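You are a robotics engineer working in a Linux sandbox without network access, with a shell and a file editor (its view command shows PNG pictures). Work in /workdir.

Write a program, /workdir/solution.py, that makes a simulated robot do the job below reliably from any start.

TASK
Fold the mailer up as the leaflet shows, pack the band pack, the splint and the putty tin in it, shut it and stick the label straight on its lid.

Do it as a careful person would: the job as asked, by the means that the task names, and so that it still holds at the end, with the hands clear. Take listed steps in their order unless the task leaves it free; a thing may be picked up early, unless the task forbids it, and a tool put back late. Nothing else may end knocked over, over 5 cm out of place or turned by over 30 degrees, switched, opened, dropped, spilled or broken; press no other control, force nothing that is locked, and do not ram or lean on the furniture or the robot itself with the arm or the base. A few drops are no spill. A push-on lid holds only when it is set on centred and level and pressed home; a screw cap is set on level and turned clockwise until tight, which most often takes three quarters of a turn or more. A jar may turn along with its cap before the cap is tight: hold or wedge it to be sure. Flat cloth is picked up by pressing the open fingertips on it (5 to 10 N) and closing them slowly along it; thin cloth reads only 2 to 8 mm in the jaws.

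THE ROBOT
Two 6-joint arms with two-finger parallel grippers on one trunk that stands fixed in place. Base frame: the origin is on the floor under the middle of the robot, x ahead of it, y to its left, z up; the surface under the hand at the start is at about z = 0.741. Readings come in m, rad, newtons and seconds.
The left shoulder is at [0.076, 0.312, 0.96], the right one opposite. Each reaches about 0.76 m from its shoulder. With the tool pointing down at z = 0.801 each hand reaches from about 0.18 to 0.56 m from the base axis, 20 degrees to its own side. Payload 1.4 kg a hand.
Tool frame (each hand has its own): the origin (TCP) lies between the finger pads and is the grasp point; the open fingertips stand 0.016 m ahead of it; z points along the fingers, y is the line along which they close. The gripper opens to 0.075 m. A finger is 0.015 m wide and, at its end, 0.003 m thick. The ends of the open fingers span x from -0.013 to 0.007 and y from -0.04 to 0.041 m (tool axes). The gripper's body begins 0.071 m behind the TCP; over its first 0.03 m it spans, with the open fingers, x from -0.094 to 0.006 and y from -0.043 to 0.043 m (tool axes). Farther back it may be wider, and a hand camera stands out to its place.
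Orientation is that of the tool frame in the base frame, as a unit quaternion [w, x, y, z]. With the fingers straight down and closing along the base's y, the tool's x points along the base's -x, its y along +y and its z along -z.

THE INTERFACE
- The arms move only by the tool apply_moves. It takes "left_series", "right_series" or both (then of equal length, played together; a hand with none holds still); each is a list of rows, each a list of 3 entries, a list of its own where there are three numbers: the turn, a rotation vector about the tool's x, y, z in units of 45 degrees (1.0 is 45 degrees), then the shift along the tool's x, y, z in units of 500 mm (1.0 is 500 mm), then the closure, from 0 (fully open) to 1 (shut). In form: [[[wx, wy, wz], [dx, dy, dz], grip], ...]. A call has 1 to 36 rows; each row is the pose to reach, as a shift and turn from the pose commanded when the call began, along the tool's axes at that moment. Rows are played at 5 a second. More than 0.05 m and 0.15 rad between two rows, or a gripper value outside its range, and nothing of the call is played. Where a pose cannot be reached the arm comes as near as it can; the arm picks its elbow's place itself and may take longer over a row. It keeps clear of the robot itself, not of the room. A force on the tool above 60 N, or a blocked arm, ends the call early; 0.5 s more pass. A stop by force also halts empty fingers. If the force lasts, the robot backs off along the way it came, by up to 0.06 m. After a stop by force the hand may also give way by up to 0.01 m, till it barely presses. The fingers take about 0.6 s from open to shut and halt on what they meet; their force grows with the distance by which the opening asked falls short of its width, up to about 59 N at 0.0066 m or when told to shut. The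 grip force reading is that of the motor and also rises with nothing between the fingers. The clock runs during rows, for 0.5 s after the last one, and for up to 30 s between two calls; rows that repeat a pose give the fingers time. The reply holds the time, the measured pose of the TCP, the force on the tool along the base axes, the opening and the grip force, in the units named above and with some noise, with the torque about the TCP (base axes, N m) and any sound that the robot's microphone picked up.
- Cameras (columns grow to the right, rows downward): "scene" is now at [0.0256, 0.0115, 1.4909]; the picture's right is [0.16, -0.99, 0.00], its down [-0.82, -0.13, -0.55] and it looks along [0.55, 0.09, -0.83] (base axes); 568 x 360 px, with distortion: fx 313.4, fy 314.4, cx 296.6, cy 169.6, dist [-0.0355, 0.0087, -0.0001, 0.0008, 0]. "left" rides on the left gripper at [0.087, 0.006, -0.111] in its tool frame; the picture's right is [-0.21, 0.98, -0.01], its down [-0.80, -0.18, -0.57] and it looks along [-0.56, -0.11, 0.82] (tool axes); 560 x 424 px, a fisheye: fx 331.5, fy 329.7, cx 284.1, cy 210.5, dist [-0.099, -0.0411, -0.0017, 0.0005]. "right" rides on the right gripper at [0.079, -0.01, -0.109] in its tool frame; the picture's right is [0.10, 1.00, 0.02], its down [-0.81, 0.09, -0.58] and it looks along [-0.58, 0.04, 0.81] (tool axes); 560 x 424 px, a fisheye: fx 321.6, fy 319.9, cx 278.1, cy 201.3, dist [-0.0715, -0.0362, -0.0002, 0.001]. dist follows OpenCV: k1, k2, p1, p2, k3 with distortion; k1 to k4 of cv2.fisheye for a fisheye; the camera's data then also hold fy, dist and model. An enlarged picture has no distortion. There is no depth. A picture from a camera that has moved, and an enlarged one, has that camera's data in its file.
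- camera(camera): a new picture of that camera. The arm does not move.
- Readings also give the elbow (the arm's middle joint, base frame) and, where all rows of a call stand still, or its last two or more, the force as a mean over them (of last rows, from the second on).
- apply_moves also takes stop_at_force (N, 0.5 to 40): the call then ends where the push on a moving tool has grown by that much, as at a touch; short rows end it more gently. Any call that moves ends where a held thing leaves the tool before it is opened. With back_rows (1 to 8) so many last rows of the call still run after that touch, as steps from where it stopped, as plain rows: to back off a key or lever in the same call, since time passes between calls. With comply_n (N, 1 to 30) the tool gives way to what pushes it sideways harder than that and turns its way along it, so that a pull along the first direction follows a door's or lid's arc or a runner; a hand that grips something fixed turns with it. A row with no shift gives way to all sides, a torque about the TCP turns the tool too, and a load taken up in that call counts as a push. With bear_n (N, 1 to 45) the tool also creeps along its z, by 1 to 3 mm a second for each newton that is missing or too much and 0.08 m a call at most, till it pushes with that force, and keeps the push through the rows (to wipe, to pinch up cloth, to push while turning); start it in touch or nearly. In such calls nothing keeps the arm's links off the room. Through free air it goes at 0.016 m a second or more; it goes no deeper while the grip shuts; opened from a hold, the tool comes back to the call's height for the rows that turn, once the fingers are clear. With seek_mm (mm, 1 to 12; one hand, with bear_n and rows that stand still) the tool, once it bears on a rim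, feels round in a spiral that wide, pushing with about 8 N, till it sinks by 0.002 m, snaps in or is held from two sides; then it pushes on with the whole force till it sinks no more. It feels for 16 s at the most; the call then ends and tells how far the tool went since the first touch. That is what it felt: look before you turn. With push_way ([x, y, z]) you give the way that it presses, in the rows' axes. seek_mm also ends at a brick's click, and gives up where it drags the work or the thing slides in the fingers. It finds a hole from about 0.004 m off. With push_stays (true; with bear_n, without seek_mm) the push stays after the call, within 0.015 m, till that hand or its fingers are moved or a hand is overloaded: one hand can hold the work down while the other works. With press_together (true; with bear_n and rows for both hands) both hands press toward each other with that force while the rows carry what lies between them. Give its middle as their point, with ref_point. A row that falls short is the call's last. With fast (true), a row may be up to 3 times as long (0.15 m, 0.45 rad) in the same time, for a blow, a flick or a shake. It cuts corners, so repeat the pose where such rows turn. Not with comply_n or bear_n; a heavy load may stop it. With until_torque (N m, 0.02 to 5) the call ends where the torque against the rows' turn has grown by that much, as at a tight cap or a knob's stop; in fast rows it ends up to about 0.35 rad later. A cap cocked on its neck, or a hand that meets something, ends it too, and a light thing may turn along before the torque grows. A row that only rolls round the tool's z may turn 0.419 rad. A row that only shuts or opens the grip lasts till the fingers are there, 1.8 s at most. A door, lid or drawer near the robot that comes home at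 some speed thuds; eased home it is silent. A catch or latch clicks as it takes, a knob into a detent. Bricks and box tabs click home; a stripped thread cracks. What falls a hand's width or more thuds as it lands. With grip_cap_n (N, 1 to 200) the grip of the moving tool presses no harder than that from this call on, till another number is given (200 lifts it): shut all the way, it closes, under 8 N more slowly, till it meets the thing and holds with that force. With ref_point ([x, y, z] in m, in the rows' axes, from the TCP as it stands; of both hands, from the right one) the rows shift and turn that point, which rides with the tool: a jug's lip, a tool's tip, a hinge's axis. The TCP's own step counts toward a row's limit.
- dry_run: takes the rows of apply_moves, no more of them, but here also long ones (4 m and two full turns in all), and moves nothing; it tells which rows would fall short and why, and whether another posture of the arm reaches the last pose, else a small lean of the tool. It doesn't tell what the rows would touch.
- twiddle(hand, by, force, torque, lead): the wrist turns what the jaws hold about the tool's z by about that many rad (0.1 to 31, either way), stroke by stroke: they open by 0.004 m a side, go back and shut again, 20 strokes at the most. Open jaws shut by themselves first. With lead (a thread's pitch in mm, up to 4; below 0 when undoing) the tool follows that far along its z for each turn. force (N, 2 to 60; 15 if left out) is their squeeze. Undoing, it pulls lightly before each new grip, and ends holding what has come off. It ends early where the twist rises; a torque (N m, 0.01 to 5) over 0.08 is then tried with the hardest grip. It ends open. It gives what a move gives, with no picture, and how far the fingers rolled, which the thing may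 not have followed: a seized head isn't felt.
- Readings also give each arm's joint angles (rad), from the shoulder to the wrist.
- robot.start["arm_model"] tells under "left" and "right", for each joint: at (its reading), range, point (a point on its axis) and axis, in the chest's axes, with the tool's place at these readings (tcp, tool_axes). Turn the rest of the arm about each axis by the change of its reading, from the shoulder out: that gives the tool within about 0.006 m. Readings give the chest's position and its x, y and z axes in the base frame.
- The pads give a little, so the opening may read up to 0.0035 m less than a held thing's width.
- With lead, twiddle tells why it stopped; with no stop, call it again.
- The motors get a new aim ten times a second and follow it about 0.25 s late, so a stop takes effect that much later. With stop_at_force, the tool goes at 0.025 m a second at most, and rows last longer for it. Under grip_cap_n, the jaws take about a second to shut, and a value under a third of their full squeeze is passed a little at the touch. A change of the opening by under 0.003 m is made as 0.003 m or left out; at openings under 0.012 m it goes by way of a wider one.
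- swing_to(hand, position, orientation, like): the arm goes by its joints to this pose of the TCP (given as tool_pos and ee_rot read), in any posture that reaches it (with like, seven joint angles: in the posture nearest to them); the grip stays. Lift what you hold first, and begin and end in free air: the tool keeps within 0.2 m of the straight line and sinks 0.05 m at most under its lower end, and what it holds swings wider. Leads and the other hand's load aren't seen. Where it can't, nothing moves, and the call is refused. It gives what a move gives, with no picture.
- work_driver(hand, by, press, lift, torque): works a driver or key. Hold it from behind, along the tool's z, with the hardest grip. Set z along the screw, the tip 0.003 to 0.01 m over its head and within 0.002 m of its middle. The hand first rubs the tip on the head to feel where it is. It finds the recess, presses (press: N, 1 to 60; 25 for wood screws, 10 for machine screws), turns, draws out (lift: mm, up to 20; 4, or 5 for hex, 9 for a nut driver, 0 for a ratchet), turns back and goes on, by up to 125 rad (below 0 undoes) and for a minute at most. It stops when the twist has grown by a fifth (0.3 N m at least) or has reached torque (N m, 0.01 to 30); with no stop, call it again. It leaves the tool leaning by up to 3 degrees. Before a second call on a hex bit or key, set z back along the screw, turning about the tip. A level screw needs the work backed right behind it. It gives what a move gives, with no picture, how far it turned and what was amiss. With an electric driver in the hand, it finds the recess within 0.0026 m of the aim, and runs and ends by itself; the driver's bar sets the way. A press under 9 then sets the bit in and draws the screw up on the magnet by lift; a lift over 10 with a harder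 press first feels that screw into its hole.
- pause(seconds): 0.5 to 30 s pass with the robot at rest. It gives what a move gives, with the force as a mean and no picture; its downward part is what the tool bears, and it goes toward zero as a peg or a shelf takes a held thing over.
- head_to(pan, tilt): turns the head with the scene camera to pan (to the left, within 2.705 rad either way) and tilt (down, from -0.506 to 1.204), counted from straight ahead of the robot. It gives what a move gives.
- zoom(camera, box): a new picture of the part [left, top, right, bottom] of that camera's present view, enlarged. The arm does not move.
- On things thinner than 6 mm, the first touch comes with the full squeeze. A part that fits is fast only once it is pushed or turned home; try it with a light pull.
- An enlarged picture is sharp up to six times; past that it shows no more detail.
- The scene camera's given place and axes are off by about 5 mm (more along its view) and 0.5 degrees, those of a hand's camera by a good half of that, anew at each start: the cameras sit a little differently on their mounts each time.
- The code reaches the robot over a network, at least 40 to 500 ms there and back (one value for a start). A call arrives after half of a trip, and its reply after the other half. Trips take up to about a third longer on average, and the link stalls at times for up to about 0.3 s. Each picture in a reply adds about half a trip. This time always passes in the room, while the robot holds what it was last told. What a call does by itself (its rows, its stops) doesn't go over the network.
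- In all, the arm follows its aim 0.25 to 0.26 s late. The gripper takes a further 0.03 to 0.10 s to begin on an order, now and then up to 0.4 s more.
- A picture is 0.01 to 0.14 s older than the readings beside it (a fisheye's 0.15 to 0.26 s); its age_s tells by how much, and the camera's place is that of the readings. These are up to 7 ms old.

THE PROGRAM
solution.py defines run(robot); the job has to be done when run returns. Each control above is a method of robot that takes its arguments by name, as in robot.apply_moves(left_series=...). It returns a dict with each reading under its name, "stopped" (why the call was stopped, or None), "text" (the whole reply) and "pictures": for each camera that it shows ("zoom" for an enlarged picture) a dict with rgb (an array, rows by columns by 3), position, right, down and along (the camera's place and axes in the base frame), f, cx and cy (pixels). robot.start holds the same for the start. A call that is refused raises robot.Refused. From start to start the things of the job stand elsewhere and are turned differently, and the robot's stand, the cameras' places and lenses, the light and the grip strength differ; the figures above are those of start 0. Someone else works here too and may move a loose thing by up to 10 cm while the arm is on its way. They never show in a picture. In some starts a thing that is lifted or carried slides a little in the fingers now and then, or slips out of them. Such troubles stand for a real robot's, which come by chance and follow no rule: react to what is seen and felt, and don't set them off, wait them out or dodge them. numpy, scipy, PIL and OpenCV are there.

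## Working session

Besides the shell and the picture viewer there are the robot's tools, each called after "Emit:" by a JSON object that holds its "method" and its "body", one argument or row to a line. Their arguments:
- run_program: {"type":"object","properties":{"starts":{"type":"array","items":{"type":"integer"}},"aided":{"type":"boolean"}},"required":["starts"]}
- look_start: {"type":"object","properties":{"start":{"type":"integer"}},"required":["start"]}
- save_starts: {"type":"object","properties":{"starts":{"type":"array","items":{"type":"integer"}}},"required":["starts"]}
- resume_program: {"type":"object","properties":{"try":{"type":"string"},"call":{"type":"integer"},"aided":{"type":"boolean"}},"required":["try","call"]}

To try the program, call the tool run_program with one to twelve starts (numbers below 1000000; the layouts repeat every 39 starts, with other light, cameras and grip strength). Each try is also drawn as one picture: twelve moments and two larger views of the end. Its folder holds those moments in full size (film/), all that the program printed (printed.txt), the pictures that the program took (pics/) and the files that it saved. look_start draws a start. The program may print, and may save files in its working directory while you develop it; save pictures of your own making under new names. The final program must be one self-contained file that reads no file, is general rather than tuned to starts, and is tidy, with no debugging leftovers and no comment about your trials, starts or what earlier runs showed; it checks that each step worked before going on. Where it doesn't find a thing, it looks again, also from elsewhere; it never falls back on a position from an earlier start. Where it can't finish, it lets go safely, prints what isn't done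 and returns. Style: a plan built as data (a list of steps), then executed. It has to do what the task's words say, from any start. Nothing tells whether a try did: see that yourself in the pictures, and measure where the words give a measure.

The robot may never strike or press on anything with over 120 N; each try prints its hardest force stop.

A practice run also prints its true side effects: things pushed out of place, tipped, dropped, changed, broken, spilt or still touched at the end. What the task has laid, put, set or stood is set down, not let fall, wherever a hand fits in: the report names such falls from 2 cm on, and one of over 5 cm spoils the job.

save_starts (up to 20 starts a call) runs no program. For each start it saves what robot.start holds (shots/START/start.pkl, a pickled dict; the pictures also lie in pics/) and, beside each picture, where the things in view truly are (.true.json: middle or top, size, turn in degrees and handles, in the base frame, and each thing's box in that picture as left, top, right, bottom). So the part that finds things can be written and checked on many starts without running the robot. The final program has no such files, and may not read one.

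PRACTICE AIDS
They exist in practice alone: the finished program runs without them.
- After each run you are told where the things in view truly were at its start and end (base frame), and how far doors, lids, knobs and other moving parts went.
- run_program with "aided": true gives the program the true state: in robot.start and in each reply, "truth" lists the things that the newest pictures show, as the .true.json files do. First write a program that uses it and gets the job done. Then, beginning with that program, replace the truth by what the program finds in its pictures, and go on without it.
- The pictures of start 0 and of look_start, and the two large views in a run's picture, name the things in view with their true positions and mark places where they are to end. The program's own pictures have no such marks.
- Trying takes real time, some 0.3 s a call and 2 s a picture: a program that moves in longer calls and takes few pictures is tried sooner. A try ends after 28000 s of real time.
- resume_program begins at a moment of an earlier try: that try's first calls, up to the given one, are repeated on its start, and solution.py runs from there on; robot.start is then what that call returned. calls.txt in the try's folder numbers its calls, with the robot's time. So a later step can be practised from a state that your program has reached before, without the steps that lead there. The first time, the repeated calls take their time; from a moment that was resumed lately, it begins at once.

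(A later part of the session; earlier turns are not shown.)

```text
truly, at the start (base frame, m): mailer middle [0.344, 0.067, 0.75], turned -96.0 degrees; band pack middle [0.333, -0.313, 0.758], turned -95.0 degrees; mailer inside top [0.348, 0.067, 0.751], turned -96.0 degrees; splint middle [0.498, 0.356, 0.758], turned 85.0 degrees; putty tin middle [0.566, 0.27, 0.758], turned -132.0 degrees; label middle [0.451, -0.279, 0.823], turned -86.0 degrees; mailer right front ear middle [0.24, -0.05, 0.75], turned to -0.0 degrees (shut 90.0, open 0.0); mailer right wall top middle [0.327, -0.102, 0.75], turned to 0.0 degrees (shut 90.0, open 0.0); mailer right outer wall middle [0.331, -0.067, 0.75], turned to 0.0 degrees (shut 90.0, open 0.0); mailer right inner wall middle [0.324, -0.136, 0.75], turned to 0.0 degrees (shut 90.0, open 0.0); mailer front wall middle [0.252, 0.077, 0.75], turned to 0.0 degrees (shut 90.0, open 0.0); mailer right back ear middle [0.423, -0.069, 0.75], turned to 0.0 degrees (shut 90.0, open 0.0); mailer left inner wall middle [0.365, 0.27, 0.75], turned to 0.0 degrees (shut 90.0, open 0.0); mailer back wall middle [0.437, 0.058, 0.75], turned to -0.0 degrees (shut 90.0, open 0.0); mailer left wall top middle [0.362, 0.236, 0.75], turned to 0.0 degrees (shut 90.0, open 0.0); mailer left front ear middle [0.266, 0.203, 0.75], turned to -0.0 degrees (shut 90.0, open 0.0)
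truly, at the end (base frame, m): mailer middle [0.408, 0.099, 0.75], turned -93.0 degrees; band pack middle [0.333, -0.313, 0.758], turned -95.0 degrees; mailer inside top [0.412, 0.099, 0.751], turned -93.0 degrees; splint middle [0.498, 0.356, 0.758], turned 85.0 degrees; putty tin middle [0.566, 0.27, 0.758], turned -132.0 degrees; label middle [0.451, -0.279, 0.823], turned -86.0 degrees; mailer left inner wall middle [0.417, 0.25, 0.835], turned to 1.4 degrees (shut 90.0, open 0.0); mailer left wall top middle [0.417, 0.244, 0.801], turned to 28.4 degrees (shut 90.0, open 0.0); mailer left lid wing middle [0.471, 0.211, 0.873], turned to 0.6 degrees (shut 90.0, open 0.0); mailer left front ear middle [0.378, 0.204, 0.782], turned to 83.5 degrees (shut 90.0, open 0.0); mailer left outer wall middle [0.416, 0.223, 0.774], turned to 49.8 degrees (shut 90.0, open 0.0); label feeder middle [0.488, -0.277, 0.786], turned -86.0 degrees; mailer left back ear middle [0.45, 0.199, 0.781], turned to 84.9 degrees (shut 90.0, open 0.0); mailer tuck flap middle [0.454, 0.096, 0.959], turned to 0.0 degrees (shut 90.0, open 0.0); mailer front wall middle [0.345, 0.103, 0.781], turned to 86.0 degrees (shut 90.0, open 0.0); mailer lid middle [0.465, 0.096, 0.872], turned to 9.4 degrees (shut 90.0, open 0.0)
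truly, parts that move: mailer right front ear turns from 90 (shut) to 0 (open) degrees: -0 at the start, -17.2 to 147.9 on the way, 81.3 at the end; mailer right wall top turns from 90 (shut) to 0 (open) degrees: 0 at the start, 0 to 45.6 on the way, 23.9 at the end; mailer right outer wall turns from 90 (shut) to 0 (open) degrees: 0 at the start, -2.4 to 90.8 on the way, 39.2 at the end; mailer right inner wall turns from 90 (shut) to 0 (open) degrees: 0 at the start, 0 to 16.2 on the way, 5.4 at the end; mailer front wall turns from 90 (shut) to 0 (open) degrees: 0 at the start, 0 to 144.2 on the way, 86 at the end; mailer right back ear turns from 90 (shut) to 0 (open) degrees: 0 at the start, -22.4 to 140.7 on the way, 83 at the end; mailer left inner wall turns from 90 (shut) to 0 (open) degrees: 0 at the start, 0 to 12.1 on the way, 1.4 at the end; mailer back wall turns from 90 (shut) to 0 (open) degrees: -0 at the start, -0.8 to 146.4 on the way, 87.7 at the end

start 244: the program ran to its end; ended at 1378 s after 608 calls; force stops 0; side effects: none; picture: runs/146_start244/film.png
truly, at the start (base frame, m): mailer middle [0.434, -0.068, 0.732], turned -78.0 degrees; band pack middle [0.349, -0.361, 0.739], turned 50.0 degrees; mailer inside top [0.438, -0.067, 0.734], turned -78.0 degrees; splint middle [0.54, 0.191, 0.739], turned 112.0 degrees; putty tin middle [0.429, 0.199, 0.74], turned 23.0 degrees; label middle [0.542, -0.343, 0.806], turned -105.0 degrees; mailer right front ear middle [0.369, -0.211, 0.732], turned to -0.0 degrees (shut 90.0, open 0.0); mailer right outer wall middle [0.461, -0.2, 0.732], turned to 0.0 degrees (shut 90.0, open 0.0); mailer right wall top middle [0.468, -0.234, 0.732], turned to 0.0 degrees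 (shut 90.0, open 0.0); mailer right inner wall middle [0.475, -0.268, 0.732], turned to 0.0 degrees (shut 90.0, open 0.0); mailer front wall middle [0.343, -0.086, 0.732], turned to 0.0 degrees (shut 90.0, open 0.0); mailer left front ear middle [0.318, 0.039, 0.732], turned to -0.0 degrees (shut 90.0, open 0.0); mailer right back ear middle [0.549, -0.174, 0.732], turned to 0.0 degrees (shut 90.0, open 0.0); mailer left outer wall middle [0.407, 0.064, 0.732], turned to 0.0 degrees (shut 90.0, open 0.0); mailer left wall top middle [0.4, 0.099, 0.732], turned to 0.0 degrees (shut 90.0, open 0.0); mailer left inner wall middle [0.393, 0.132, 0.732], turned to 0.0 degrees (shut 90.0, open 0.0)
truly, at the end (base frame, m): mailer middle [0.39, 0.04, 0.732], turned -92.0 degrees; putty tin middle [0.397, 0.038, 0.743], turned 25.0 degrees; label middle [0.394, 0.027, 0.795], turned -92.0 degrees; mailer left wall top middle [0.394, 0.14, 0.796], turned to 80.0 degrees (shut 90.0, open 0.0); label feeder middle [0.575, -0.354, 0.768], turned -102.0 degrees; mailer left front ear middle [0.359, 0.141, 0.763], turned to 89.6 degrees (shut 90.0, open 0.0); mailer left outer wall middle [0.394, 0.143, 0.764], turned to 89.6 degrees (shut 90.0, open 0.0); mailer left inner wall middle [0.393, 0.136, 0.765], turned to 99.3 degrees (shut 90.0, open 0.0); mailer left lid wing middle [0.393, 0.132, 0.77], turned to 90.3 degrees (shut 90.0, open 0.0)
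truly, parts that move: mailer right front ear turns from 90 (shut) to 0 (open) degrees: -0 at the start, -29.8 to 147.1 on the way, 89.5 at the end; mailer right outer wall turns from 90 (shut) to 0 (open) degrees: 0 at the start, -2.1 to 90.7 on the way, 89.6 at the end; mailer right wall top turns from 90 (shut) to 0 (open) degrees: 0 at the start, 0 to 81.1 on the way, 80.4 at the end; mailer right inner wall turns from 90 (shut) to 0 (open) degrees: 0 at the start, 0 to 109.4 on the way, 98.9 at the end; mailer front wall turns from 90 (shut) to 0 (open) degrees: 0 at the start, 0 to 148.8 on the way, 89.4 at the end; mailer left front ear turns from 90 (shut) to 0 (open) degrees: -0 at the start, -29.8 to 148.2 on the way, 89.6 at the end; mailer right back ear turns from 90 (shut) to 0 (open) degrees: 0 at the start, -37.4 to 140.2 on the way, 89.6 at the end; mailer left outer wall turns from 90 (shut) to 0 (open) degrees: 0 at the start, 0 to 90.6 on the way, 89.6 at the end

start 247: the program ran to its end; ended at 1489 s after 938 calls; force stops 0; side effects: none; picture: runs/146_start247/film.png
truly, at the start (base frame, m): mailer middle [0.454, 0.065, 0.744], turned 35.0 degrees; band pack middle [0.607, -0.306, 0.752], turned 35.0 degrees; mailer inside top [0.452, 0.068, 0.746], turned 35.0 degrees; splint middle [0.228, 0.353, 0.752], turned -179.0 degrees; putty tin middle [0.53, 0.379, 0.752], turned -123.0 degrees; label middle [0.515, -0.19, 0.818], turned -63.0 degrees; mailer lid middle [0.348, 0.216, 0.744], turned to -0.0 degrees (shut 90.0, open 0.0); mailer tuck flap middle [0.297, 0.287, 0.744], turned to -0.0 degrees (shut 90.0, open 0.0); mailer back wall middle [0.401, 0.141, 0.744], turned to -0.0 degrees (shut 90.0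, open 0.0); mailer right lid wing middle [0.442, 0.283, 0.744], turned to 0.0 degrees (shut 90.0, open 0.0); mailer left lid wing middle [0.253, 0.15, 0.744], turned to 0.0 degrees (shut 90.0, open 0.0); mailer right back ear middle [0.506, 0.213, 0.744], turned to 0.0 degrees (shut 90.0, open 0.0); mailer left back ear middle [0.297, 0.066, 0.744], turned to 0.0 degrees (shut 90.0, open 0.0); mailer right outer wall middle [0.565, 0.143, 0.744], turned to 0.0 degrees (shut 90.0, open 0.0); mailer left outer wall middle [0.344, -0.013, 0.744], turned to 0.0 degrees (shut 90.0, open 0.0); mailer right wall top middle [0.593, 0.163, 0.744], turned to 0.0 degrees (shut 90.0, open 0.0)
truly, at the end (base frame, m): mailer middle [0.296, 0.213, 0.744], turned 152.0 degrees; band pack middle [0.607, -0.306, 0.752], turned 35.0 degrees; mailer inside top [0.294, 0.209, 0.746], turned 152.0 degrees; splint middle [0.36, 0.5, 0.752], turned 179.0 degrees; putty tin middle [0.499, 0.484, 0.752], turned -111.0 degrees; label middle [0.515, -0.19, 0.818], turned -63.0 degrees; mailer right front ear middle [0.227, 0.354, 0.745], turned to 0.8 degrees (shut 90.0, open 0.0); mailer front wall middle [0.339, 0.295, 0.744], turned to 0.0 degrees (shut 90.0, open 0.0); mailer right outer wall middle [0.177, 0.276, 0.744], turned to 0.0 degrees (shut 90.0, open 0.0); mailer left front ear middle [0.451, 0.234, 0.744], turned to 0.0 degrees (shut 90.0, open 0.0); mailer right back ear middle [0.14, 0.192, 0.745], turned to 0.7 degrees (shut 90.0, open 0.0); mailer back wall middle [0.252, 0.131, 0.744], turned to -0.0 degrees (shut 90.0, open 0.0); mailer left outer wall middle [0.415, 0.15, 0.744], turned to 0.2 degrees (shut 90.0, open 0.0); mailer left wall top middle [0.446, 0.133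, 0.744], turned to 0.0 degrees (shut 90.0, open 0.0); mailer left back ear middle [0.36, 0.075, 0.761], turned to 37.6 degrees (shut 90.0, open 0.0); label feeder middle [0.548, -0.174, 0.78], turned -63.0 degrees
truly, parts that move: mailer lid turns from 90 (shut) to 0 (open) degrees: -0 at the start, -0 to 3.5 on the way, 0 at the end; mailer tuck flap turns from 90 (shut) to 0 (open) degrees: -0 at the start, -0 to -0 on the way, -0 at the end; mailer back wall turns from 90 (shut) to 0 (open) degrees: -0 at the start, -0.6 to 0.1 on the way, -0 at the end; mailer right lid wing turns from 90 (shut) to 0 (open) degrees: 0 at the start, 0 to 0.8 on the way, 0.8 at the end; mailer left lid wing turns from 90 (shut) to 0 (open) degrees: 0 at the start, 0 to 0.1 on the way, 0.1 at the end; mailer right back ear turns from 90 (shut) to 0 (open) degrees: 0 at the start, 0 to 0.7 on the way, 0.7 at the end; mailer left back ear turns from 90 (shut) to 0 (open) degrees: 0 at the start, 0 to 73.1 on the way, 37.6 at the end; mailer right outer wall turns from 90 (shut) to 0 (open) degrees: 0 at the start, 0 to 0.6 on the way, 0 at the end

start 252: the program ran to its end; ended at 1626 s after 685 calls; force stops 0; side effects: none; picture: runs/146_start252/film.png
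truly, at the start (base frame, m): mailer middle [0.304, 0.117, 0.749], turned -98.0 degrees; band pack middle [0.343, 0.451, 0.756], turned 103.0 degrees; mailer inside top [0.308, 0.117, 0.75], turned -98.0 degrees; splint middle [0.233, -0.177, 0.757], turned 96.0 degrees; putty tin middle [0.257, 0.417, 0.756], turned -161.0 degrees; label middle [0.442, -0.198, 0.822], turned -61.0 degrees; mailer right outer wall middle [0.285, -0.016, 0.749], turned to 0.0 degrees (shut 90.0, open 0.0); mailer right wall top middle [0.28, -0.051, 0.749], turned to 0.0 degrees (shut 90.0, open 0.0); mailer right front ear middle [0.195, 0.004, 0.749], turned to -0.0 degrees (shut 90.0, open 0.0); mailer right inner wall middle [0.275, -0.085, 0.749], turned to 0.0 degrees (shut 90.0, open 0.0); mailer right back ear middle [0.377, -0.022, 0.749], turned to 0.0 degrees (shut 90.0, open 0.0); mailer front wall middle [0.212, 0.131, 0.749], turned to 0.0 degrees (shut 90.0, open 0.0); mailer left outer wall middle [0.324, 0.251, 0.749], turned to 0.0 degrees (shut 90.0, open 0.0); mailer left wall top middle [0.329, 0.285, 0.749], turned to 0.0 degrees (shut 90.0, open 0.0); mailer left front ear middle [0.232, 0.256, 0.749], turned to -0.0 degrees (shut 90.0, open 0.0); mailer left inner wall middle [0.334, 0.319, 0.749], turned to 0.0 degrees (shut 90.0, open 0.0)
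truly, at the end (base frame, m): mailer middle [0.392, 0.041, 0.749], turned -100.0 degrees; splint middle [0.403, 0.098, 0.76], turned -3.0 degrees; putty tin middle [0.404, 0.038, 0.759], turned 81.0 degrees; label middle [0.406, 0.049, 0.844], turned -104.0 degrees; mailer left lid wing middle [0.404, 0.133, 0.823], turned to 89.0 degrees (shut 90.0, open 0.0); mailer left wall top middle [0.409, 0.14, 0.812], turned to 81.0 degrees (shut 90.0, open 0.0); label feeder middle [0.474, -0.183, 0.785], turned -59.0 degrees; mailer left outer wall middle [0.41, 0.143, 0.78], turned to 89.6 degrees (shut 90.0, open 0.0); mailer left inner wall middle [0.408, 0.136, 0.782], turned to 98.2 degrees (shut 90.0, open 0.0); mailer tuck flap middle [0.331, 0.052, 0.855], turned to 75.1 degrees (shut 90.0, open 0.0); mailer right wall top middle [0.375, -0.057, 0.812], turned to 81.0 degrees (shut 90.0, open 0.0); mailer right lid wing middle [0.372, -0.049, 0.823], turned to 90.3 degrees (shut 90.0, open 0.0)
truly, parts that move: mailer right outer wall turns from 90 (shut) to 0 (open) degrees: 0 at the start, -2.2 to 90.6 on the way, 89.6 at the end; mailer right wall top turns from 90 (shut) to 0 (open) degrees: 0 at the start, 0 to 81 on the way, 81 at the end; mailer right front ear turns from 90 (shut) to 0 (open) degrees: -0 at the start, -14.8 to 148.4 on the way, 89.6 at the end; mailer right inner wall turns from 90 (shut) to 0 (open) degrees: 0 at the start, 0 to 112.1 on the way, 98.3 at the end; mailer right back ear turns from 90 (shut) to 0 (open) degrees: 0 at the start, -28.3 to 142.1 on the way, 89.6 at the end; mailer front wall turns from 90 (shut) to 0 (open) degrees: 0 at the start, 0 to 143.3 on the way, 90.7 at the end; mailer left outer wall turns from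 90 (shut) to 0 (open) degrees: 0 at the start, 0 to 92.2 on the way, 89.6 at the end; mailer left wall top turns from 90 (shut) to 0 (open) degrees: 0 at the start, 0 to 81 on the way, 81 at the end

start 254: the program ran to its end; ended at 1461 s after 642 calls; force stops 0; side effects: none; picture: runs/146_start254/film.png
truly, at the start (base frame, m): mailer middle [0.309, 0.08, 0.744], turned -92.0 degrees; band pack middle [0.374, -0.409, 0.751], turned -5.0 degrees; mailer inside top [0.312, 0.08, 0.745], turned -92.0 degrees; splint middle [0.449, 0.275, 0.751], turned -1.0 degrees; putty tin middle [0.534, 0.352, 0.752], turned 76.0 degrees; label middle [0.484, -0.267, 0.817], turned -96.0 degrees; mailer left outer wall middle [0.314, 0.215, 0.744], turned to 0.0 degrees (shut 90.0, open 0.0); mailer left wall top middle [0.315, 0.25, 0.744], turned to 0.0 degrees (shut 90.0, open 0.0); mailer left back ear middle [0.405, 0.204, 0.744], turned to 0.0 degrees (shut 90.0, open 0.0); mailer left inner wall middle [0.316, 0.284, 0.744], turned to 0.0 degrees (shut 90.0, open 0.0); mailer left front ear middle [0.222, 0.211, 0.744], turned to -0.0 degrees (shut 90.0, open 0.0); mailer back wall middle [0.402, 0.077, 0.744], turned to -0.0 degrees (shut 90.0, open 0.0); mailer right wall top middle [0.302, -0.09, 0.744], turned to 0.0 degrees (shut 90.0, open 0.0); mailer right inner wall middle [0.301, -0.124, 0.744], turned to 0.0 degrees (shut 90.0, open 0.0); mailer right outer wall middle [0.303, -0.055, 0.744], turned to 0.0 degrees (shut 90.0, open 0.0); mailer right front ear middle [0.212, -0.044, 0.744], turned to -0.0 degrees (shut 90.0, open 0.0)
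truly, at the end (base frame, m): mailer middle [0.405, 0.041, 0.744], turned -91.0 degrees; putty tin middle [0.414, 0.038, 0.755], turned 93.0 degrees; label middle [0.402, 0.031, 0.806], turned -90.0 degrees; label feeder middle [0.521, -0.272, 0.78], turned -94.0 degrees; mailer left wall top middle [0.407, 0.141, 0.807], turned to 77.8 degrees (shut 90.0, open 0.0); mailer left front ear middle [0.372, 0.141, 0.774], turned to 89.6 degrees (shut 90.0, open 0.0); mailer left outer wall middle [0.407, 0.144, 0.775], turned to 89.7 degrees (shut 90.0, open 0.0); mailer left inner wall middle [0.407, 0.137, 0.777], turned to 101.4 degrees (shut 90.0, open 0.0); mailer left lid wing middle [0.407, 0.133, 0.781], turned to 89.9 degrees (shut 90.0, open 0.0)
truly, parts that move: mailer left outer wall turns from 90 (shut) to 0 (open) degrees: 0 at the start, -2.4 to 90.6 on the way, 89.7 at the end; mailer left wall top turns from 90 (shut) to 0 (open) degrees: 0 at the start, -0.1 to 79.6 on the way, 77.8 at the end; mailer left back ear turns from 90 (shut) to 0 (open) degrees: 0 at the start, -24.3 to 141.2 on the way, 89.6 at the end; mailer left inner wall turns from 90 (shut) to 0 (open) degrees: 0 at the start, 0 to 111.5 on the way, 101.4 at the end; mailer left front ear turns from 90 (shut) to 0 (open) degrees: -0 at the start, -48.7 to 148.5 on the way, 89.6 at the end; mailer back wall turns from 90 (shut) to 0 (open) degrees: -0 at the start, -0.3 to 152.3 on the way, 91.2 at the end; mailer right wall top turns from 90 (shut) to 0 (open) degrees: 0 at the start, -0.1 to 89.8 on the way, 80.2 at the end; mailer right inner wall turns from 90 (shut) to 0 (open) degrees: 0 at the start, -0.1 to 110.8 on the way, 99 at the end

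start 257: the program ran to its end; ended at 1645 s after 721 calls; force stops 0; side effects: none; picture: runs/146_start257/film.png
truly, at the start (base frame, m): mailer middle [0.266, 0.171, 0.749], turned -92.0 degrees; band pack middle [0.32, -0.213, 0.757], turned 90.0 degrees; mailer inside top [0.27, 0.171, 0.751], turned -92.0 degrees; splint middle [0.439, 0.473, 0.757], turned 89.0 degrees; putty tin middle [0.329, 0.489, 0.758], turned 52.0 degrees; label middle [0.568, -0.09, 0.823], turned -99.0 degrees; mailer right wall top middle [0.261, 0.002, 0.749], turned to 0.0 degrees (shut 90.0, open 0.0); mailer right inner wall middle [0.26, -0.033, 0.749], turned to 0.0 degrees (shut 90.0, open 0.0); mailer right outer wall middle [0.262, 0.036, 0.749], turned to 0.0 degrees (shut 90.0, open 0.0); mailer right back ear middle [0.354, 0.041, 0.749], turned to 0.0 degrees (shut 90.0, open 0.0); mailer right front ear middle [0.171, 0.047, 0.749], turned to -0.0 degrees (shut 90.0, open 0.0); mailer left wall top middle [0.271, 0.341, 0.749], turned to 0.0 degrees (shut 90.0, open 0.0); mailer left inner wall middle [0.272, 0.375, 0.749], turned to 0.0 degrees (shut 90.0, open 0.0); mailer right lid wing middle [0.448, 0.051, 0.749], turned to 0.0 degrees (shut 90.0, open 0.0); mailer left outer wall middle [0.27, 0.306, 0.749], turned to 0.0 degrees (shut 90.0, open 0.0); mailer left back ear middle [0.362, 0.296, 0.749], turned to 0.0 degrees (shut 90.0, open 0.0)
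truly, at the end (base frame, m): putty tin middle [0.421, 0.041, 0.761], turned 101.0 degrees; label middle [0.421, 0.031, 0.834], turned -91.0 degrees; mailer left wall top middle [0.409, 0.142, 0.813], turned to 76.9 degrees (shut 90.0, open 0.0); mailer left lid wing middle [0.404, 0.134, 0.811], turned to 90.8 degrees (shut 90.0, open 0.0); mailer leaflet middle [0.624, 0.56, 0.881], turned -75.0 degrees; mailer left outer wall middle [0.409, 0.146, 0.781], turned to 89.7 degrees (shut 90.0, open 0.0); mailer left inner wall middle [0.409, 0.138, 0.783], turned to 102.3 degrees (shut 90.0, open 0.0); mailer tuck flap middle [0.358, 0.04, 0.826], turned to 103.2 degrees (shut 90.0, open 0.0)
truly, parts that move: mailer right wall top turns from 90 (shut) to 0 (open) degrees: 0 at the start, 0 to 80 on the way, 79.9 at the end; mailer right inner wall turns from 90 (shut) to 0 (open) degrees: 0 at the start, 0 to 109.1 on the way, 99.3 at the end; mailer right outer wall turns from 90 (shut) to 0 (open) degrees: 0 at the start, -2.4 to 90.7 on the way, 89.6 at the end; mailer right back ear turns from 90 (shut) to 0 (open) degrees: 0 at the start, -46.8 to 142.7 on the way, 89.6 at the end; mailer right front ear turns from 90 (shut) to 0 (open) degrees: -0 at the start, -28 to 147.8 on the way, 89.6 at the end; mailer left wall top turns from 90 (shut) to 0 (open) degrees: 0 at the start, -10.9 to 80.3 on the way, 76.9 at the end; mailer left inner wall turns from 90 (shut) to 0 (open) degrees: 0 at the start, 0 to 127.3 on the way, 102.3 at the end; mailer right lid wing turns from 90 (shut) to 0 (open) degrees: 0 at the start, -18 to 157.3 on the way, 92.6 at the end

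start 261: the program ran to its end; ended at 1882 s after 810 calls; force stops 0; side effects: none; picture: runs/146_start261/film.png
truly, at the start (base frame, m): mailer middle [0.42, 0.025, 0.746], turned 11.0 degrees; band pack middle [0.515, 0.321, 0.754], turned 27.0 degrees; mailer inside top [0.419, 0.029, 0.748], turned 11.0 degrees; splint middle [0.31, 0.382, 0.754], turned -74.0 degrees; putty tin middle [0.251, -0.194, 0.755], turned 95.0 degrees; label middle [0.591, -0.216, 0.82], turned -69.0 degrees; mailer left front ear middle [0.313, -0.09, 0.746], turned to -0.0 degrees (shut 90.0, open 0.0); mailer left outer wall middle [0.288, -0.002, 0.746], turned to 0.0 degrees (shut 90.0, open 0.0); mailer left wall top middle [0.253, -0.008, 0.746], turned to 0.0 degrees (shut 90.0, open 0.0); mailer front wall middle [0.438, -0.066, 0.746], turned to 0.0 degrees (shut 90.0, open 0.0); mailer left inner wall middle [0.22, -0.015, 0.746], turned to 0.0 degrees (shut 90.0, open 0.0); mailer left lid wing middle [0.271, 0.184, 0.746], turned to 0.0 degrees (shut 90.0, open 0.0); mailer left back ear middle [0.277, 0.09, 0.746], turned to 0.0 degrees (shut 90.0, open 0.0); mailer lid middle [0.384, 0.206, 0.746], turned to -0.0 degrees (shut 90.0, open 0.0); mailer back wall middle [0.402, 0.116, 0.746], turned to -0.0 degrees (shut 90.0, open 0.0); mailer tuck flap middle [0.367, 0.292, 0.746], turned to -0.0 degrees (shut 90.0, open 0.0)
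truly, at the end (base frame, m): mailer inside top [0.417, 0.028, 0.748], turned -86.0 degrees; splint middle [0.425, -0.036, 0.757], turned -173.0 degrees; putty tin middle [0.417, 0.021, 0.758], turned 13.0 degrees; label middle [0.415, 0.036, 0.832], turned -88.0 degrees; mailer left wall top middle [0.406, 0.128, 0.81], turned to 80.5 degrees (shut 90.0, open 0.0); mailer left lid wing middle [0.401, 0.12, 0.808], turned to 89.4 degrees (shut 90.0, open 0.0); mailer left outer wall middle [0.405, 0.131, 0.778], turned to 89.6 degrees (shut 90.0, open 0.0); mailer left inner wall middle [0.406, 0.124, 0.78], turned to 98.8 degrees (shut 90.0, open 0.0)
truly, parts that move: mailer left front ear turns from 90 (shut) to 0 (open) degrees: -0 at the start, -34.6 to 148.9 on the way, 89.5 at the end; mailer left outer wall turns from 90 (shut) to 0 (open) degrees: 0 at the start, -0.1 to 90.6 on the way, 89.6 at the end; mailer left wall top turns from 90 (shut) to 0 (open) degrees: 0 at the start, 0 to 80.5 on the way, 80.5 at the end; mailer front wall turns from 90 (shut) to 0 (open) degrees: 0 at the start, 0 to 150.1 on the way, 89.4 at the end; mailer left inner wall turns from 90 (shut) to 0 (open) degrees: 0 at the start, 0 to 109.7 on the way, 98.8 at the end; mailer left lid wing turns from 90 (shut) to 0 (open) degrees: 0 at the start, -0.1 to 153.3 on the way, 89.4 at the end; mailer left back ear turns from 90 (shut) to 0 (open) degrees: 0 at the start, -24.2 to 142.3 on the way, 89.5 at the end; mailer lid turns from 90 (shut) to 0 (open) degrees: -0 at the start, -1.3 to 91.4 on the way, 69 at the end

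start 265: the program ran to its end; ended at 1449 s after 604 calls; force stops 0; side effects: none; picture: runs/146_start265/film.png
truly, at the start (base frame, m): mailer middle [0.479, 0.021, 0.741], turned 124.0 degrees; band pack middle [0.447, -0.414, 0.749], turned -6.0 degrees; mailer inside top [0.476, 0.019, 0.742], turned 124.0 degrees; splint middle [0.279, 0.41, 0.748], turned -159.0 degrees; putty tin middle [0.494, 0.282, 0.749], turned -119.0 degrees; label middle [0.546, -0.293, 0.814], turned -79.0 degrees; mailer left lid wing middle [0.389, -0.178, 0.741], turned to 0.0 degrees (shut 90.0, open 0.0); mailer lid middle [0.326, -0.082, 0.741], turned to 0.0 degrees (shut 90.0, open 0.0); mailer tuck flap middle [0.253, -0.131, 0.741], turned to -0.0 degrees (shut 90.0, open 0.0); mailer right inner wall middle [0.365, 0.191, 0.741], turned to 0.0 degrees (shut 90.0, open 0.0); mailer left back ear middle [0.474, -0.136, 0.741], turned to 0.0 degrees (shut 90.0, open 0.0); mailer right wall top middle [0.384, 0.162, 0.741], turned to 0.0 degrees (shut 90.0, open 0.0); mailer right back ear middle [0.332, 0.076, 0.741], turned to 0.0 degrees (shut 90.0, open 0.0); mailer right outer wall middle [0.404, 0.133, 0.741], turned to 0.0 degrees (shut 90.0, open 0.0); mailer back wall middle [0.401, -0.031, 0.741], turned to -0.0 degrees (shut 90.0, open 0.0); mailer right lid wing middle [0.261, 0.014, 0.741], turned to 0.0 degrees (shut 90.0, open 0.0)
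truly, at the end (base frame, m): mailer middle [0.494, -0.162, 0.741], turned -122.0 degrees; band pack middle [0.527, -0.118, 0.752], turned -42.0 degrees; splint middle [0.463, -0.211, 0.751], turned 147.0 degrees; putty tin middle [0.495, -0.162, 0.752], turned -152.0 degrees; label middle [0.546, -0.293, 0.815], turned -79.0 degrees; mailer right lid wing middle [0.442, -0.237, 0.818], turned to 91.2 degrees (shut 90.0, open 0.0); mailer right wall top middle [0.44, -0.246, 0.804], turned to 80.2 degrees (shut 90.0, open 0.0); mailer right outer wall middle [0.438, -0.249, 0.773], turned to 89.6 degrees (shut 90.0, open 0.0); mailer right front ear middle [0.412, -0.228, 0.771], turned to 89.6 degrees (shut 90.0, open 0.0); mailer right inner wall middle [0.442, -0.243, 0.774], turned to 99.1 degrees (shut 90.0, open 0.0); mailer right back ear middle [0.468, -0.264, 0.77], turned to 89.6 degrees (shut 90.0, open 0.0); mailer tuck flap middle [0.437, -0.126, 0.871], turned to 32.4 degrees (shut 90.0, open 0.0); mailer lid middle [0.502, -0.167, 0.837], turned to 55.0 degrees (shut 90.0, open 0.0); label feeder middle [0.583, -0.286, 0.777], turned -79.0 degrees; mailer front wall middle [0.442, -0.129, 0.772], turned to 90.9 degrees (shut 90.0, open 0.0); mailer back wall middle [0.545, -0.194, 0.772], turned to 91.2 degrees (shut 90.0, open 0.0)
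truly, parts that move: mailer left lid wing turns from 90 (shut) to 0 (open) degrees: 0 at the start, 0 to 151.6 on the way, 89 at the end; mailer lid turns from 90 (shut) to 0 (open) degrees: 0 at the start, -0.9 to 87.4 on the way, 55 at the end; mailer tuck flap turns from 90 (shut) to 0 (open) degrees: -0 at the start, -1.2 to 67.8 on the way, 32.4 at the end; mailer right inner wall turns from 90 (shut) to 0 (open) degrees: 0 at the start, 0 to 111.4 on the way, 99.1 at the end; mailer left back ear turns from 90 (shut) to 0 (open) degrees: 0 at the start, -24.3 to 141.7 on the way, 89.6 at the end; mailer right wall top turns from 90 (shut) to 0 (open) degrees: 0 at the start, -0.1 to 80.2 on the way, 80.2 at the end; mailer right back ear turns from 90 (shut) to 0 (open) degrees: 0 at the start, -32.5 to 141.3 on the way, 89.6 at the end; mailer right outer wall turns from 90 (shut) to 0 (open) degrees: 0 at the start, -2.4 to 91 on the way, 89.6 at the end

start 270: the program ran to its end; ended at 1496 s after 574 calls; force stops 0; side effects: none; picture: runs/146_start270/film.png
truly, at the start (base frame, m): mailer middle [0.251, 0.193, 0.741], turned -87.0 degrees; band pack middle [0.294, 0.489, 0.749], turned -100.0 degrees; mailer inside top [0.255, 0.193, 0.743], turned -87.0 degrees; splint middle [0.447, 0.411, 0.748], turned -45.0 degrees; putty tin middle [0.335, -0.196, 0.749], turned -45.0 degrees; label middle [0.511, -0.182, 0.815], turned -110.0 degrees; mailer left outer wall middle [0.243, 0.328, 0.741], turned to 0.0 degrees (shut 90.0, open 0.0); mailer left wall top middle [0.241, 0.363, 0.741], turned to 0.0 degrees (shut 90.0, open 0.0); mailer left back ear middle [0.335, 0.326, 0.741], turned to 0.0 degrees (shut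 90.0, open 0.0); mailer left inner wall middle [0.239, 0.397, 0.741], turned to 0.0 degrees (shut 90.0, open 0.0); mailer left front ear middle [0.152, 0.315, 0.741], turned to -0.0 degrees (shut 90.0, open 0.0); mailer back wall middle [0.344, 0.199, 0.741], turned to -0.0 degrees (shut 90.0, open 0.0); mailer front wall middle [0.158, 0.188, 0.741], turned to 0.0 degrees (shut 90.0, open 0.0); mailer left lid wing middle [0.429, 0.319, 0.741], turned to 0.0 degrees (shut 90.0, open 0.0); mailer lid middle [0.435, 0.204, 0.741], turned to -0.0 degrees (shut 90.0, open 0.0); label feeder middle [0.546, -0.195, 0.777], turned -110.0 degrees
truly, at the end (base frame, m): mailer middle [0.336, 0.021, 0.741], turned -73.0 degrees; band pack middle [0.368, -0.035, 0.752], turned -161.0 degrees; mailer inside top [0.34, 0.022, 0.743], turned -73.0 degrees; splint middle [0.321, 0.077, 0.751], turned 18.0 degrees; putty tin middle [0.347, 0.031, 0.752], turned -29.0 degrees; label middle [0.511, -0.182, 0.815], turned -110.0 degrees; mailer left wall top middle [0.307, 0.117, 0.805], turned to 79.3 degrees (shut 90.0, open 0.0); mailer left lid wing middle [0.305, 0.109, 0.818], turned to 88.2 degrees (shut 90.0, open 0.0); mailer left outer wall middle [0.306, 0.12, 0.773], turned to 89.7 degrees (shut 90.0, open 0.0); mailer left inner wall middle [0.308, 0.114, 0.775], turned to 99.9 degrees (shut 90.0, open 0.0); mailer right lid wing middle [0.359, -0.067, 0.818], turned to 91.5 degrees (shut 90.0, open 0.0); mailer right wall top middle [0.365, -0.075, 0.805], turned to 80.1 degrees (shut 90.0, open 0.0); mailer right front ear middle [0.332, -0.084, 0.772], turned to 89.6 degrees (shut 90.0, open 0.0); label feeder middle [0.546, -0.195, 0.777], turned -110.0 degrees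; mailer leaflet middle [0.685, 0.497, 0.873], turned -83.0 degrees; mailer right outer wall middle [0.366, -0.078, 0.773], turned to 89.6 degrees (shut 90.0, open 0.0)
truly, parts that move: mailer left outer wall turns from 90 (shut) to 0 (open) degrees: 0 at the start, 0 to 91.9 on the way, 89.7 at the end; mailer left wall top turns from 90 (shut) to 0 (open) degrees: 0 at the start, 0 to 79.6 on the way, 79.3 at the end; mailer left back ear turns from 90 (shut) to 0 (open) degrees: 0 at the start, -24.4 to 140.1 on the way, 89.6 at the end; mailer left inner wall turns from 90 (shut) to 0 (open) degrees: 0 at the start, 0 to 111 on the way, 99.9 at the end; mailer left front ear turns from 90 (shut) to 0 (open) degrees: -0 at the start, -24.3 to 147.7 on the way, 89.6 at the end; mailer back wall turns from 90 (shut) to 0 (open) degrees: -0 at the start, -1.9 to 148.5 on the way, 91.2 at the end; mailer front wall turns from 90 (shut) to 0 (open) degrees: 0 at the start, 0 to 146.9 on the way, 89.5 at the end; mailer left lid wing turns from 90 (shut) to 0 (open) degrees: 0 at the start, 0 to 148.4 on the way, 88.2 at the end
```

```bash
cd /workdir; python3 tools/sum.py 'runs/146_*' | sed -E 's/ real.*//; s/146_start//' | cut -c1-250; sh fs.sh 20 23 38 18 31 0 10 12 22 25 34 2 26 35 5 7 | grep -v "  Done.|$" | cut -c1-200
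```

```text
234 Not done: shut the lid; press the lid home;  END [1336s #548]
    pack band pack#370 x2 h | shut lid#509 x5  left hand has no reach at stop 0 of its stroke @shut_lid>plan>plan_stroke.
236 Not done: shut the lid; press the lid home;  END [1434s #686]
    crease front wall#107 x5 dh fingers do not get down beside the splint @bring_to>set_aside>carry. / fingers do not get down beside the putty tin @bring_to>set_aside>carry. | lift lid#207 x2  fingers do not get down beside the putty tin @bring_to>s
239 Not done: fold the left wing; shut the lid;  END [1448s #609]
    prise up an ear#79 x2 | pack splint#444 x2 | shut lid#567 x2 d | AGAIN fold left wing#605 x4  no hand can draw the mailer by its front @bring_to>drag>plan_dragging. / there is no place for the mailer where the hands have room @bring_to>best_place
241 Not done: lock the left side; lock the right END [1020s #539]
    lock left side#361 x7  left hand has no room at stop 14 of its stroke @lock_side>plan>plan_stroke. / there is no place for the mailer where the hands have room @bring_to>best_place.
244 Done. END [1378s #608]
    press lid home#558 x3
247 Not done: crease the front wall; lift the fr END [1485s #938]
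    crease front wall#105 x5 ddddddddddddddddddddddddddddddddddddddddddddddd left hand was stopped on its way @drag>pinch>clamp>travel. / left hand has no reach at stop 3 of its stroke @crease_wall>plan>plan_stroke. / left hand has no reach at stop 4
252 Not done: shut the lid; press the lid home;  END [1612s #685]
    lift front wall#135 x2 | lock right side#412 x3 d there is no place for the mailer where the hands have room @bring_to>best_place. | pack splint#484 x2  splint has been moved @pack>carry. | press lid home#613 x3 | AGAIN shut lid#669 x4  right han
254 Done. END [1461s #642]
    
257 Not done: stick the label on; see that the l END [1643s #721]
    lock left side#379 x2 | stick label on#648 x4  label is not to be seen @stick_label>find_label>search.
261 Not done: stick the label on; see that the l END [1881s #810]
    prise up an ear#80 x2  a hand was stopped in its stroke @prise_ear. | crease front wall#123 x2 dd | pack band pack#458 x7  band pack is not between the fingers @pack>carry>feel. | press lid home#718 x3 | stick label on#736 x4  label is not to be 
265 Not done: shut the lid; press the lid home;  END [1440s #604]
    crease front wall#107 x1 ddd | pack splint#441 x3  splint is not between the fingers @set_aside>carry>feel. | shut lid#565 x5  left hand has no reach at stop 11 of its stroke @shut_lid>plan>plan_stroke.
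270 Not done: shut the lid; press the lid home;  END [1486s #574]
    shut lid#539 x5  left hand has no room at stop 8 of its stroke @shut_lid>plan>plan_stroke.
5: s0 d7 c5 [1195s 121 lift-lid(0):2 stand-backwall:15 lock-rightside:1  stand the back wall up: the left hand has no free way @begin>travel>route.|Done.|
```

```bash
cd /workdir && for r in 234 265 239 270 252 257 261; do echo == $r; X=' ([LR][fb]e)=[-0-9(!)]+|MOVED (band|splint|putty)[^;]*|MOVED mailer| [LR]w=(5|9)[0-9]' W=110 sh s.sh 146_start$r "bend the tuck" | sed -E 's/( ?;)+/;/g; s/^@?#//; s/ flap//' | head -9 | tr '\n' '|' | cut -c1-560; echo; done
```

```text
== 234
456] bend tuck (0); [17 -3 0] -1; lid=4 tuck=110(!38) Lw=49 Rw=49|466] fold left wing (0); DRAG 2 to [410 40 747] -90; tuck=110; tuck=110(!37)|492] fold right wing (0); tuck=110|509] shut lid (0); [-3 -60 0] -7 begin>travel>follow; [1 -5 0] 0; [-14 -74 0] 2; [28 -17 0] -|521] shut lid (1); [38 -14 0] -7; [13 -6 0] -4; [16 -6 0] 1; lid=49 tuck=72(!39)|534] shut lid (2); [31 -19 0] -7; [7 -7 0] -2; lid=51 tuck=72(!39)|546] shut lid (3);PRINT Could not shut lid: left hand has no reach at stop 0 of its stroke @shut_lid>plan>pla|547] shut lid (4);PRINT Could 

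== 265
522] bend tuck (0); [18 4 0] 2; [-4 -2 0] -2; lid=4 tuck=106 Lw=48|532] fold left wing (0); tuck=108 Lw=89|549] fold right wing (0); lid=-3 tuck=110 Lw=89|565] shut lid (0); [-7 -60 0] -7 begin>travel>follow; [3 -6 0] -2; [-20 -75 0] 2; [26 -20|577] shut lid (1); [33 -14 0] -5; [5 -2 0] -1; [17 -14 0] -1; lid=57 tuck=72(!38)|588] shut lid (2); [17 -7 0] -7; lid=58 tuck=72(!32)|602] shut lid (3);PRINT Could not shut lid: left hand has no reach at stop 11 of its stroke @shut_lid>plan>pl|603] shut lid (4);PRINT Could not shut lid: left hand has no reach at 

== 239
515] bend tuck (0); [17 3 0] 3; [-14 -3 0] -4; lid=4 tuck=106(!34) Lw=49|525] fold left wing (0); tuck=109(!34) Lw=86|542] fold right wing (0); DRAG 2 to [410 40 751] -90; tuck=110(!34) Lw=86; tuck=110 Lw=87|567] shut lid (0); [4 -43 0] -7 begin>travel>follow; [-10 -11 0] 6; [-6 -3 0] 4; [-1 -33 |581] shut lid (1); DRAG 4 to [410 40 751] -90; [6 -5 0] 3 bring_to>step_back>travel>follow;|605] fold left wing (1);PRINT Could not fold left wing: no hand can draw mailer by its front @bring_to>drag>p|606] fold left wing (2);PRINT Could not fold left wing: no h

== 270
497] bend tuck (0); [19 3 0] 2; [-8 -2 0] -3; lid=4 tuck=110(!34) Lw=49 Rw=49|507] fold left wing (0); tuck=110(!34) Lw=87|523] fold right wing (0); lid=-4 tuck=110(!30) Lw=89|539] shut lid (0); [-6 -10 0] 2; [-4 1 0] -1; >> 1 (left hand): slip settle; [22 -44 0] 7;|556] shut lid (1); [14 0 0] -1; [-47 0 0] 4; [-11 -1 0] 2; lid=58|564] shut lid (2); [14 1 0] -5; [-44 0 0] 10; [-6 -2 0] 2; lid=58|572] shut lid (3);PRINT Could not shut lid: left hand has no room at stop 8 of its stroke @shut_lid>plan>plan|573] shut lid (4);PRINT Could not shut lid: left ha

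== 252
545] bend tuck (0); lid=11 tuck=35 Lw=49 Rw=48|555] fold tuck (0); [16 1 0] 0; >> 9 (left hand): slip work_flaps; lid=10 tuck=97 Lw=49 Rw=48|569] fold left wing (0); lid=8 tuck=96 Lw=89 Rw=48|585] fold right wing (0); lid=7 tuck=97 Lw=89|602] shut lid (0); lid=65|613] press lid home (0); lid=67|619] press lid home (1); lid=67|625] press lid home (2); lid=67|631] stick label on (0); [-2 -24 0] 4 stick_label>hold>travel>follow; [-10 -2 0] -5; [-20 -6 0] -8; lid=60 |

== 257
582] bend tuck (0); [4 2 0] 1; lid=8 tuck=37 Lw=48|592] fold tuck (0); lid=4 tuck=105 Lw=49|602] fold left wing (0); lid=4 tuck=106(!101)|621] fold right wing (0); lid=4 tuck=107(!100)|638] shut lid (0); [-4 0 0] 0; lid=90|648] stick label on (0); lid=72; STUCK [11 6 74] yaw -4.0 tilt 20 lid 74.7|679] stick label on (1);PRINT Could not stick label on: label is not to be seen @stick_label>find_label>searc|691] stick label on (2);PRINT Could not stick label on: label is not to be seen @stick_label>find_label>searc|706] stick label on (3);PRINT Could not st

== 261
657] bend tuck (0); [10 6 -1] 2; lid=9 tuck=38 Lw=49|667] fold tuck (0); lid=7 tuck=101|677] fold left wing (0); lid=4 tuck=102|694] fold right wing (0); lid=5 tuck=110(!99)|710] shut lid (0); lid=69|718] press lid home (0); lid=71|724] press lid home (1); lid=71|730] press lid home (2); lid=72|736] stick label on (0); [2 -18 0] 2 stick_label>hand_shot; lid=73; STUCK [-8 3 88] yaw -2.0 tilt 20 lid 69.0|
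```

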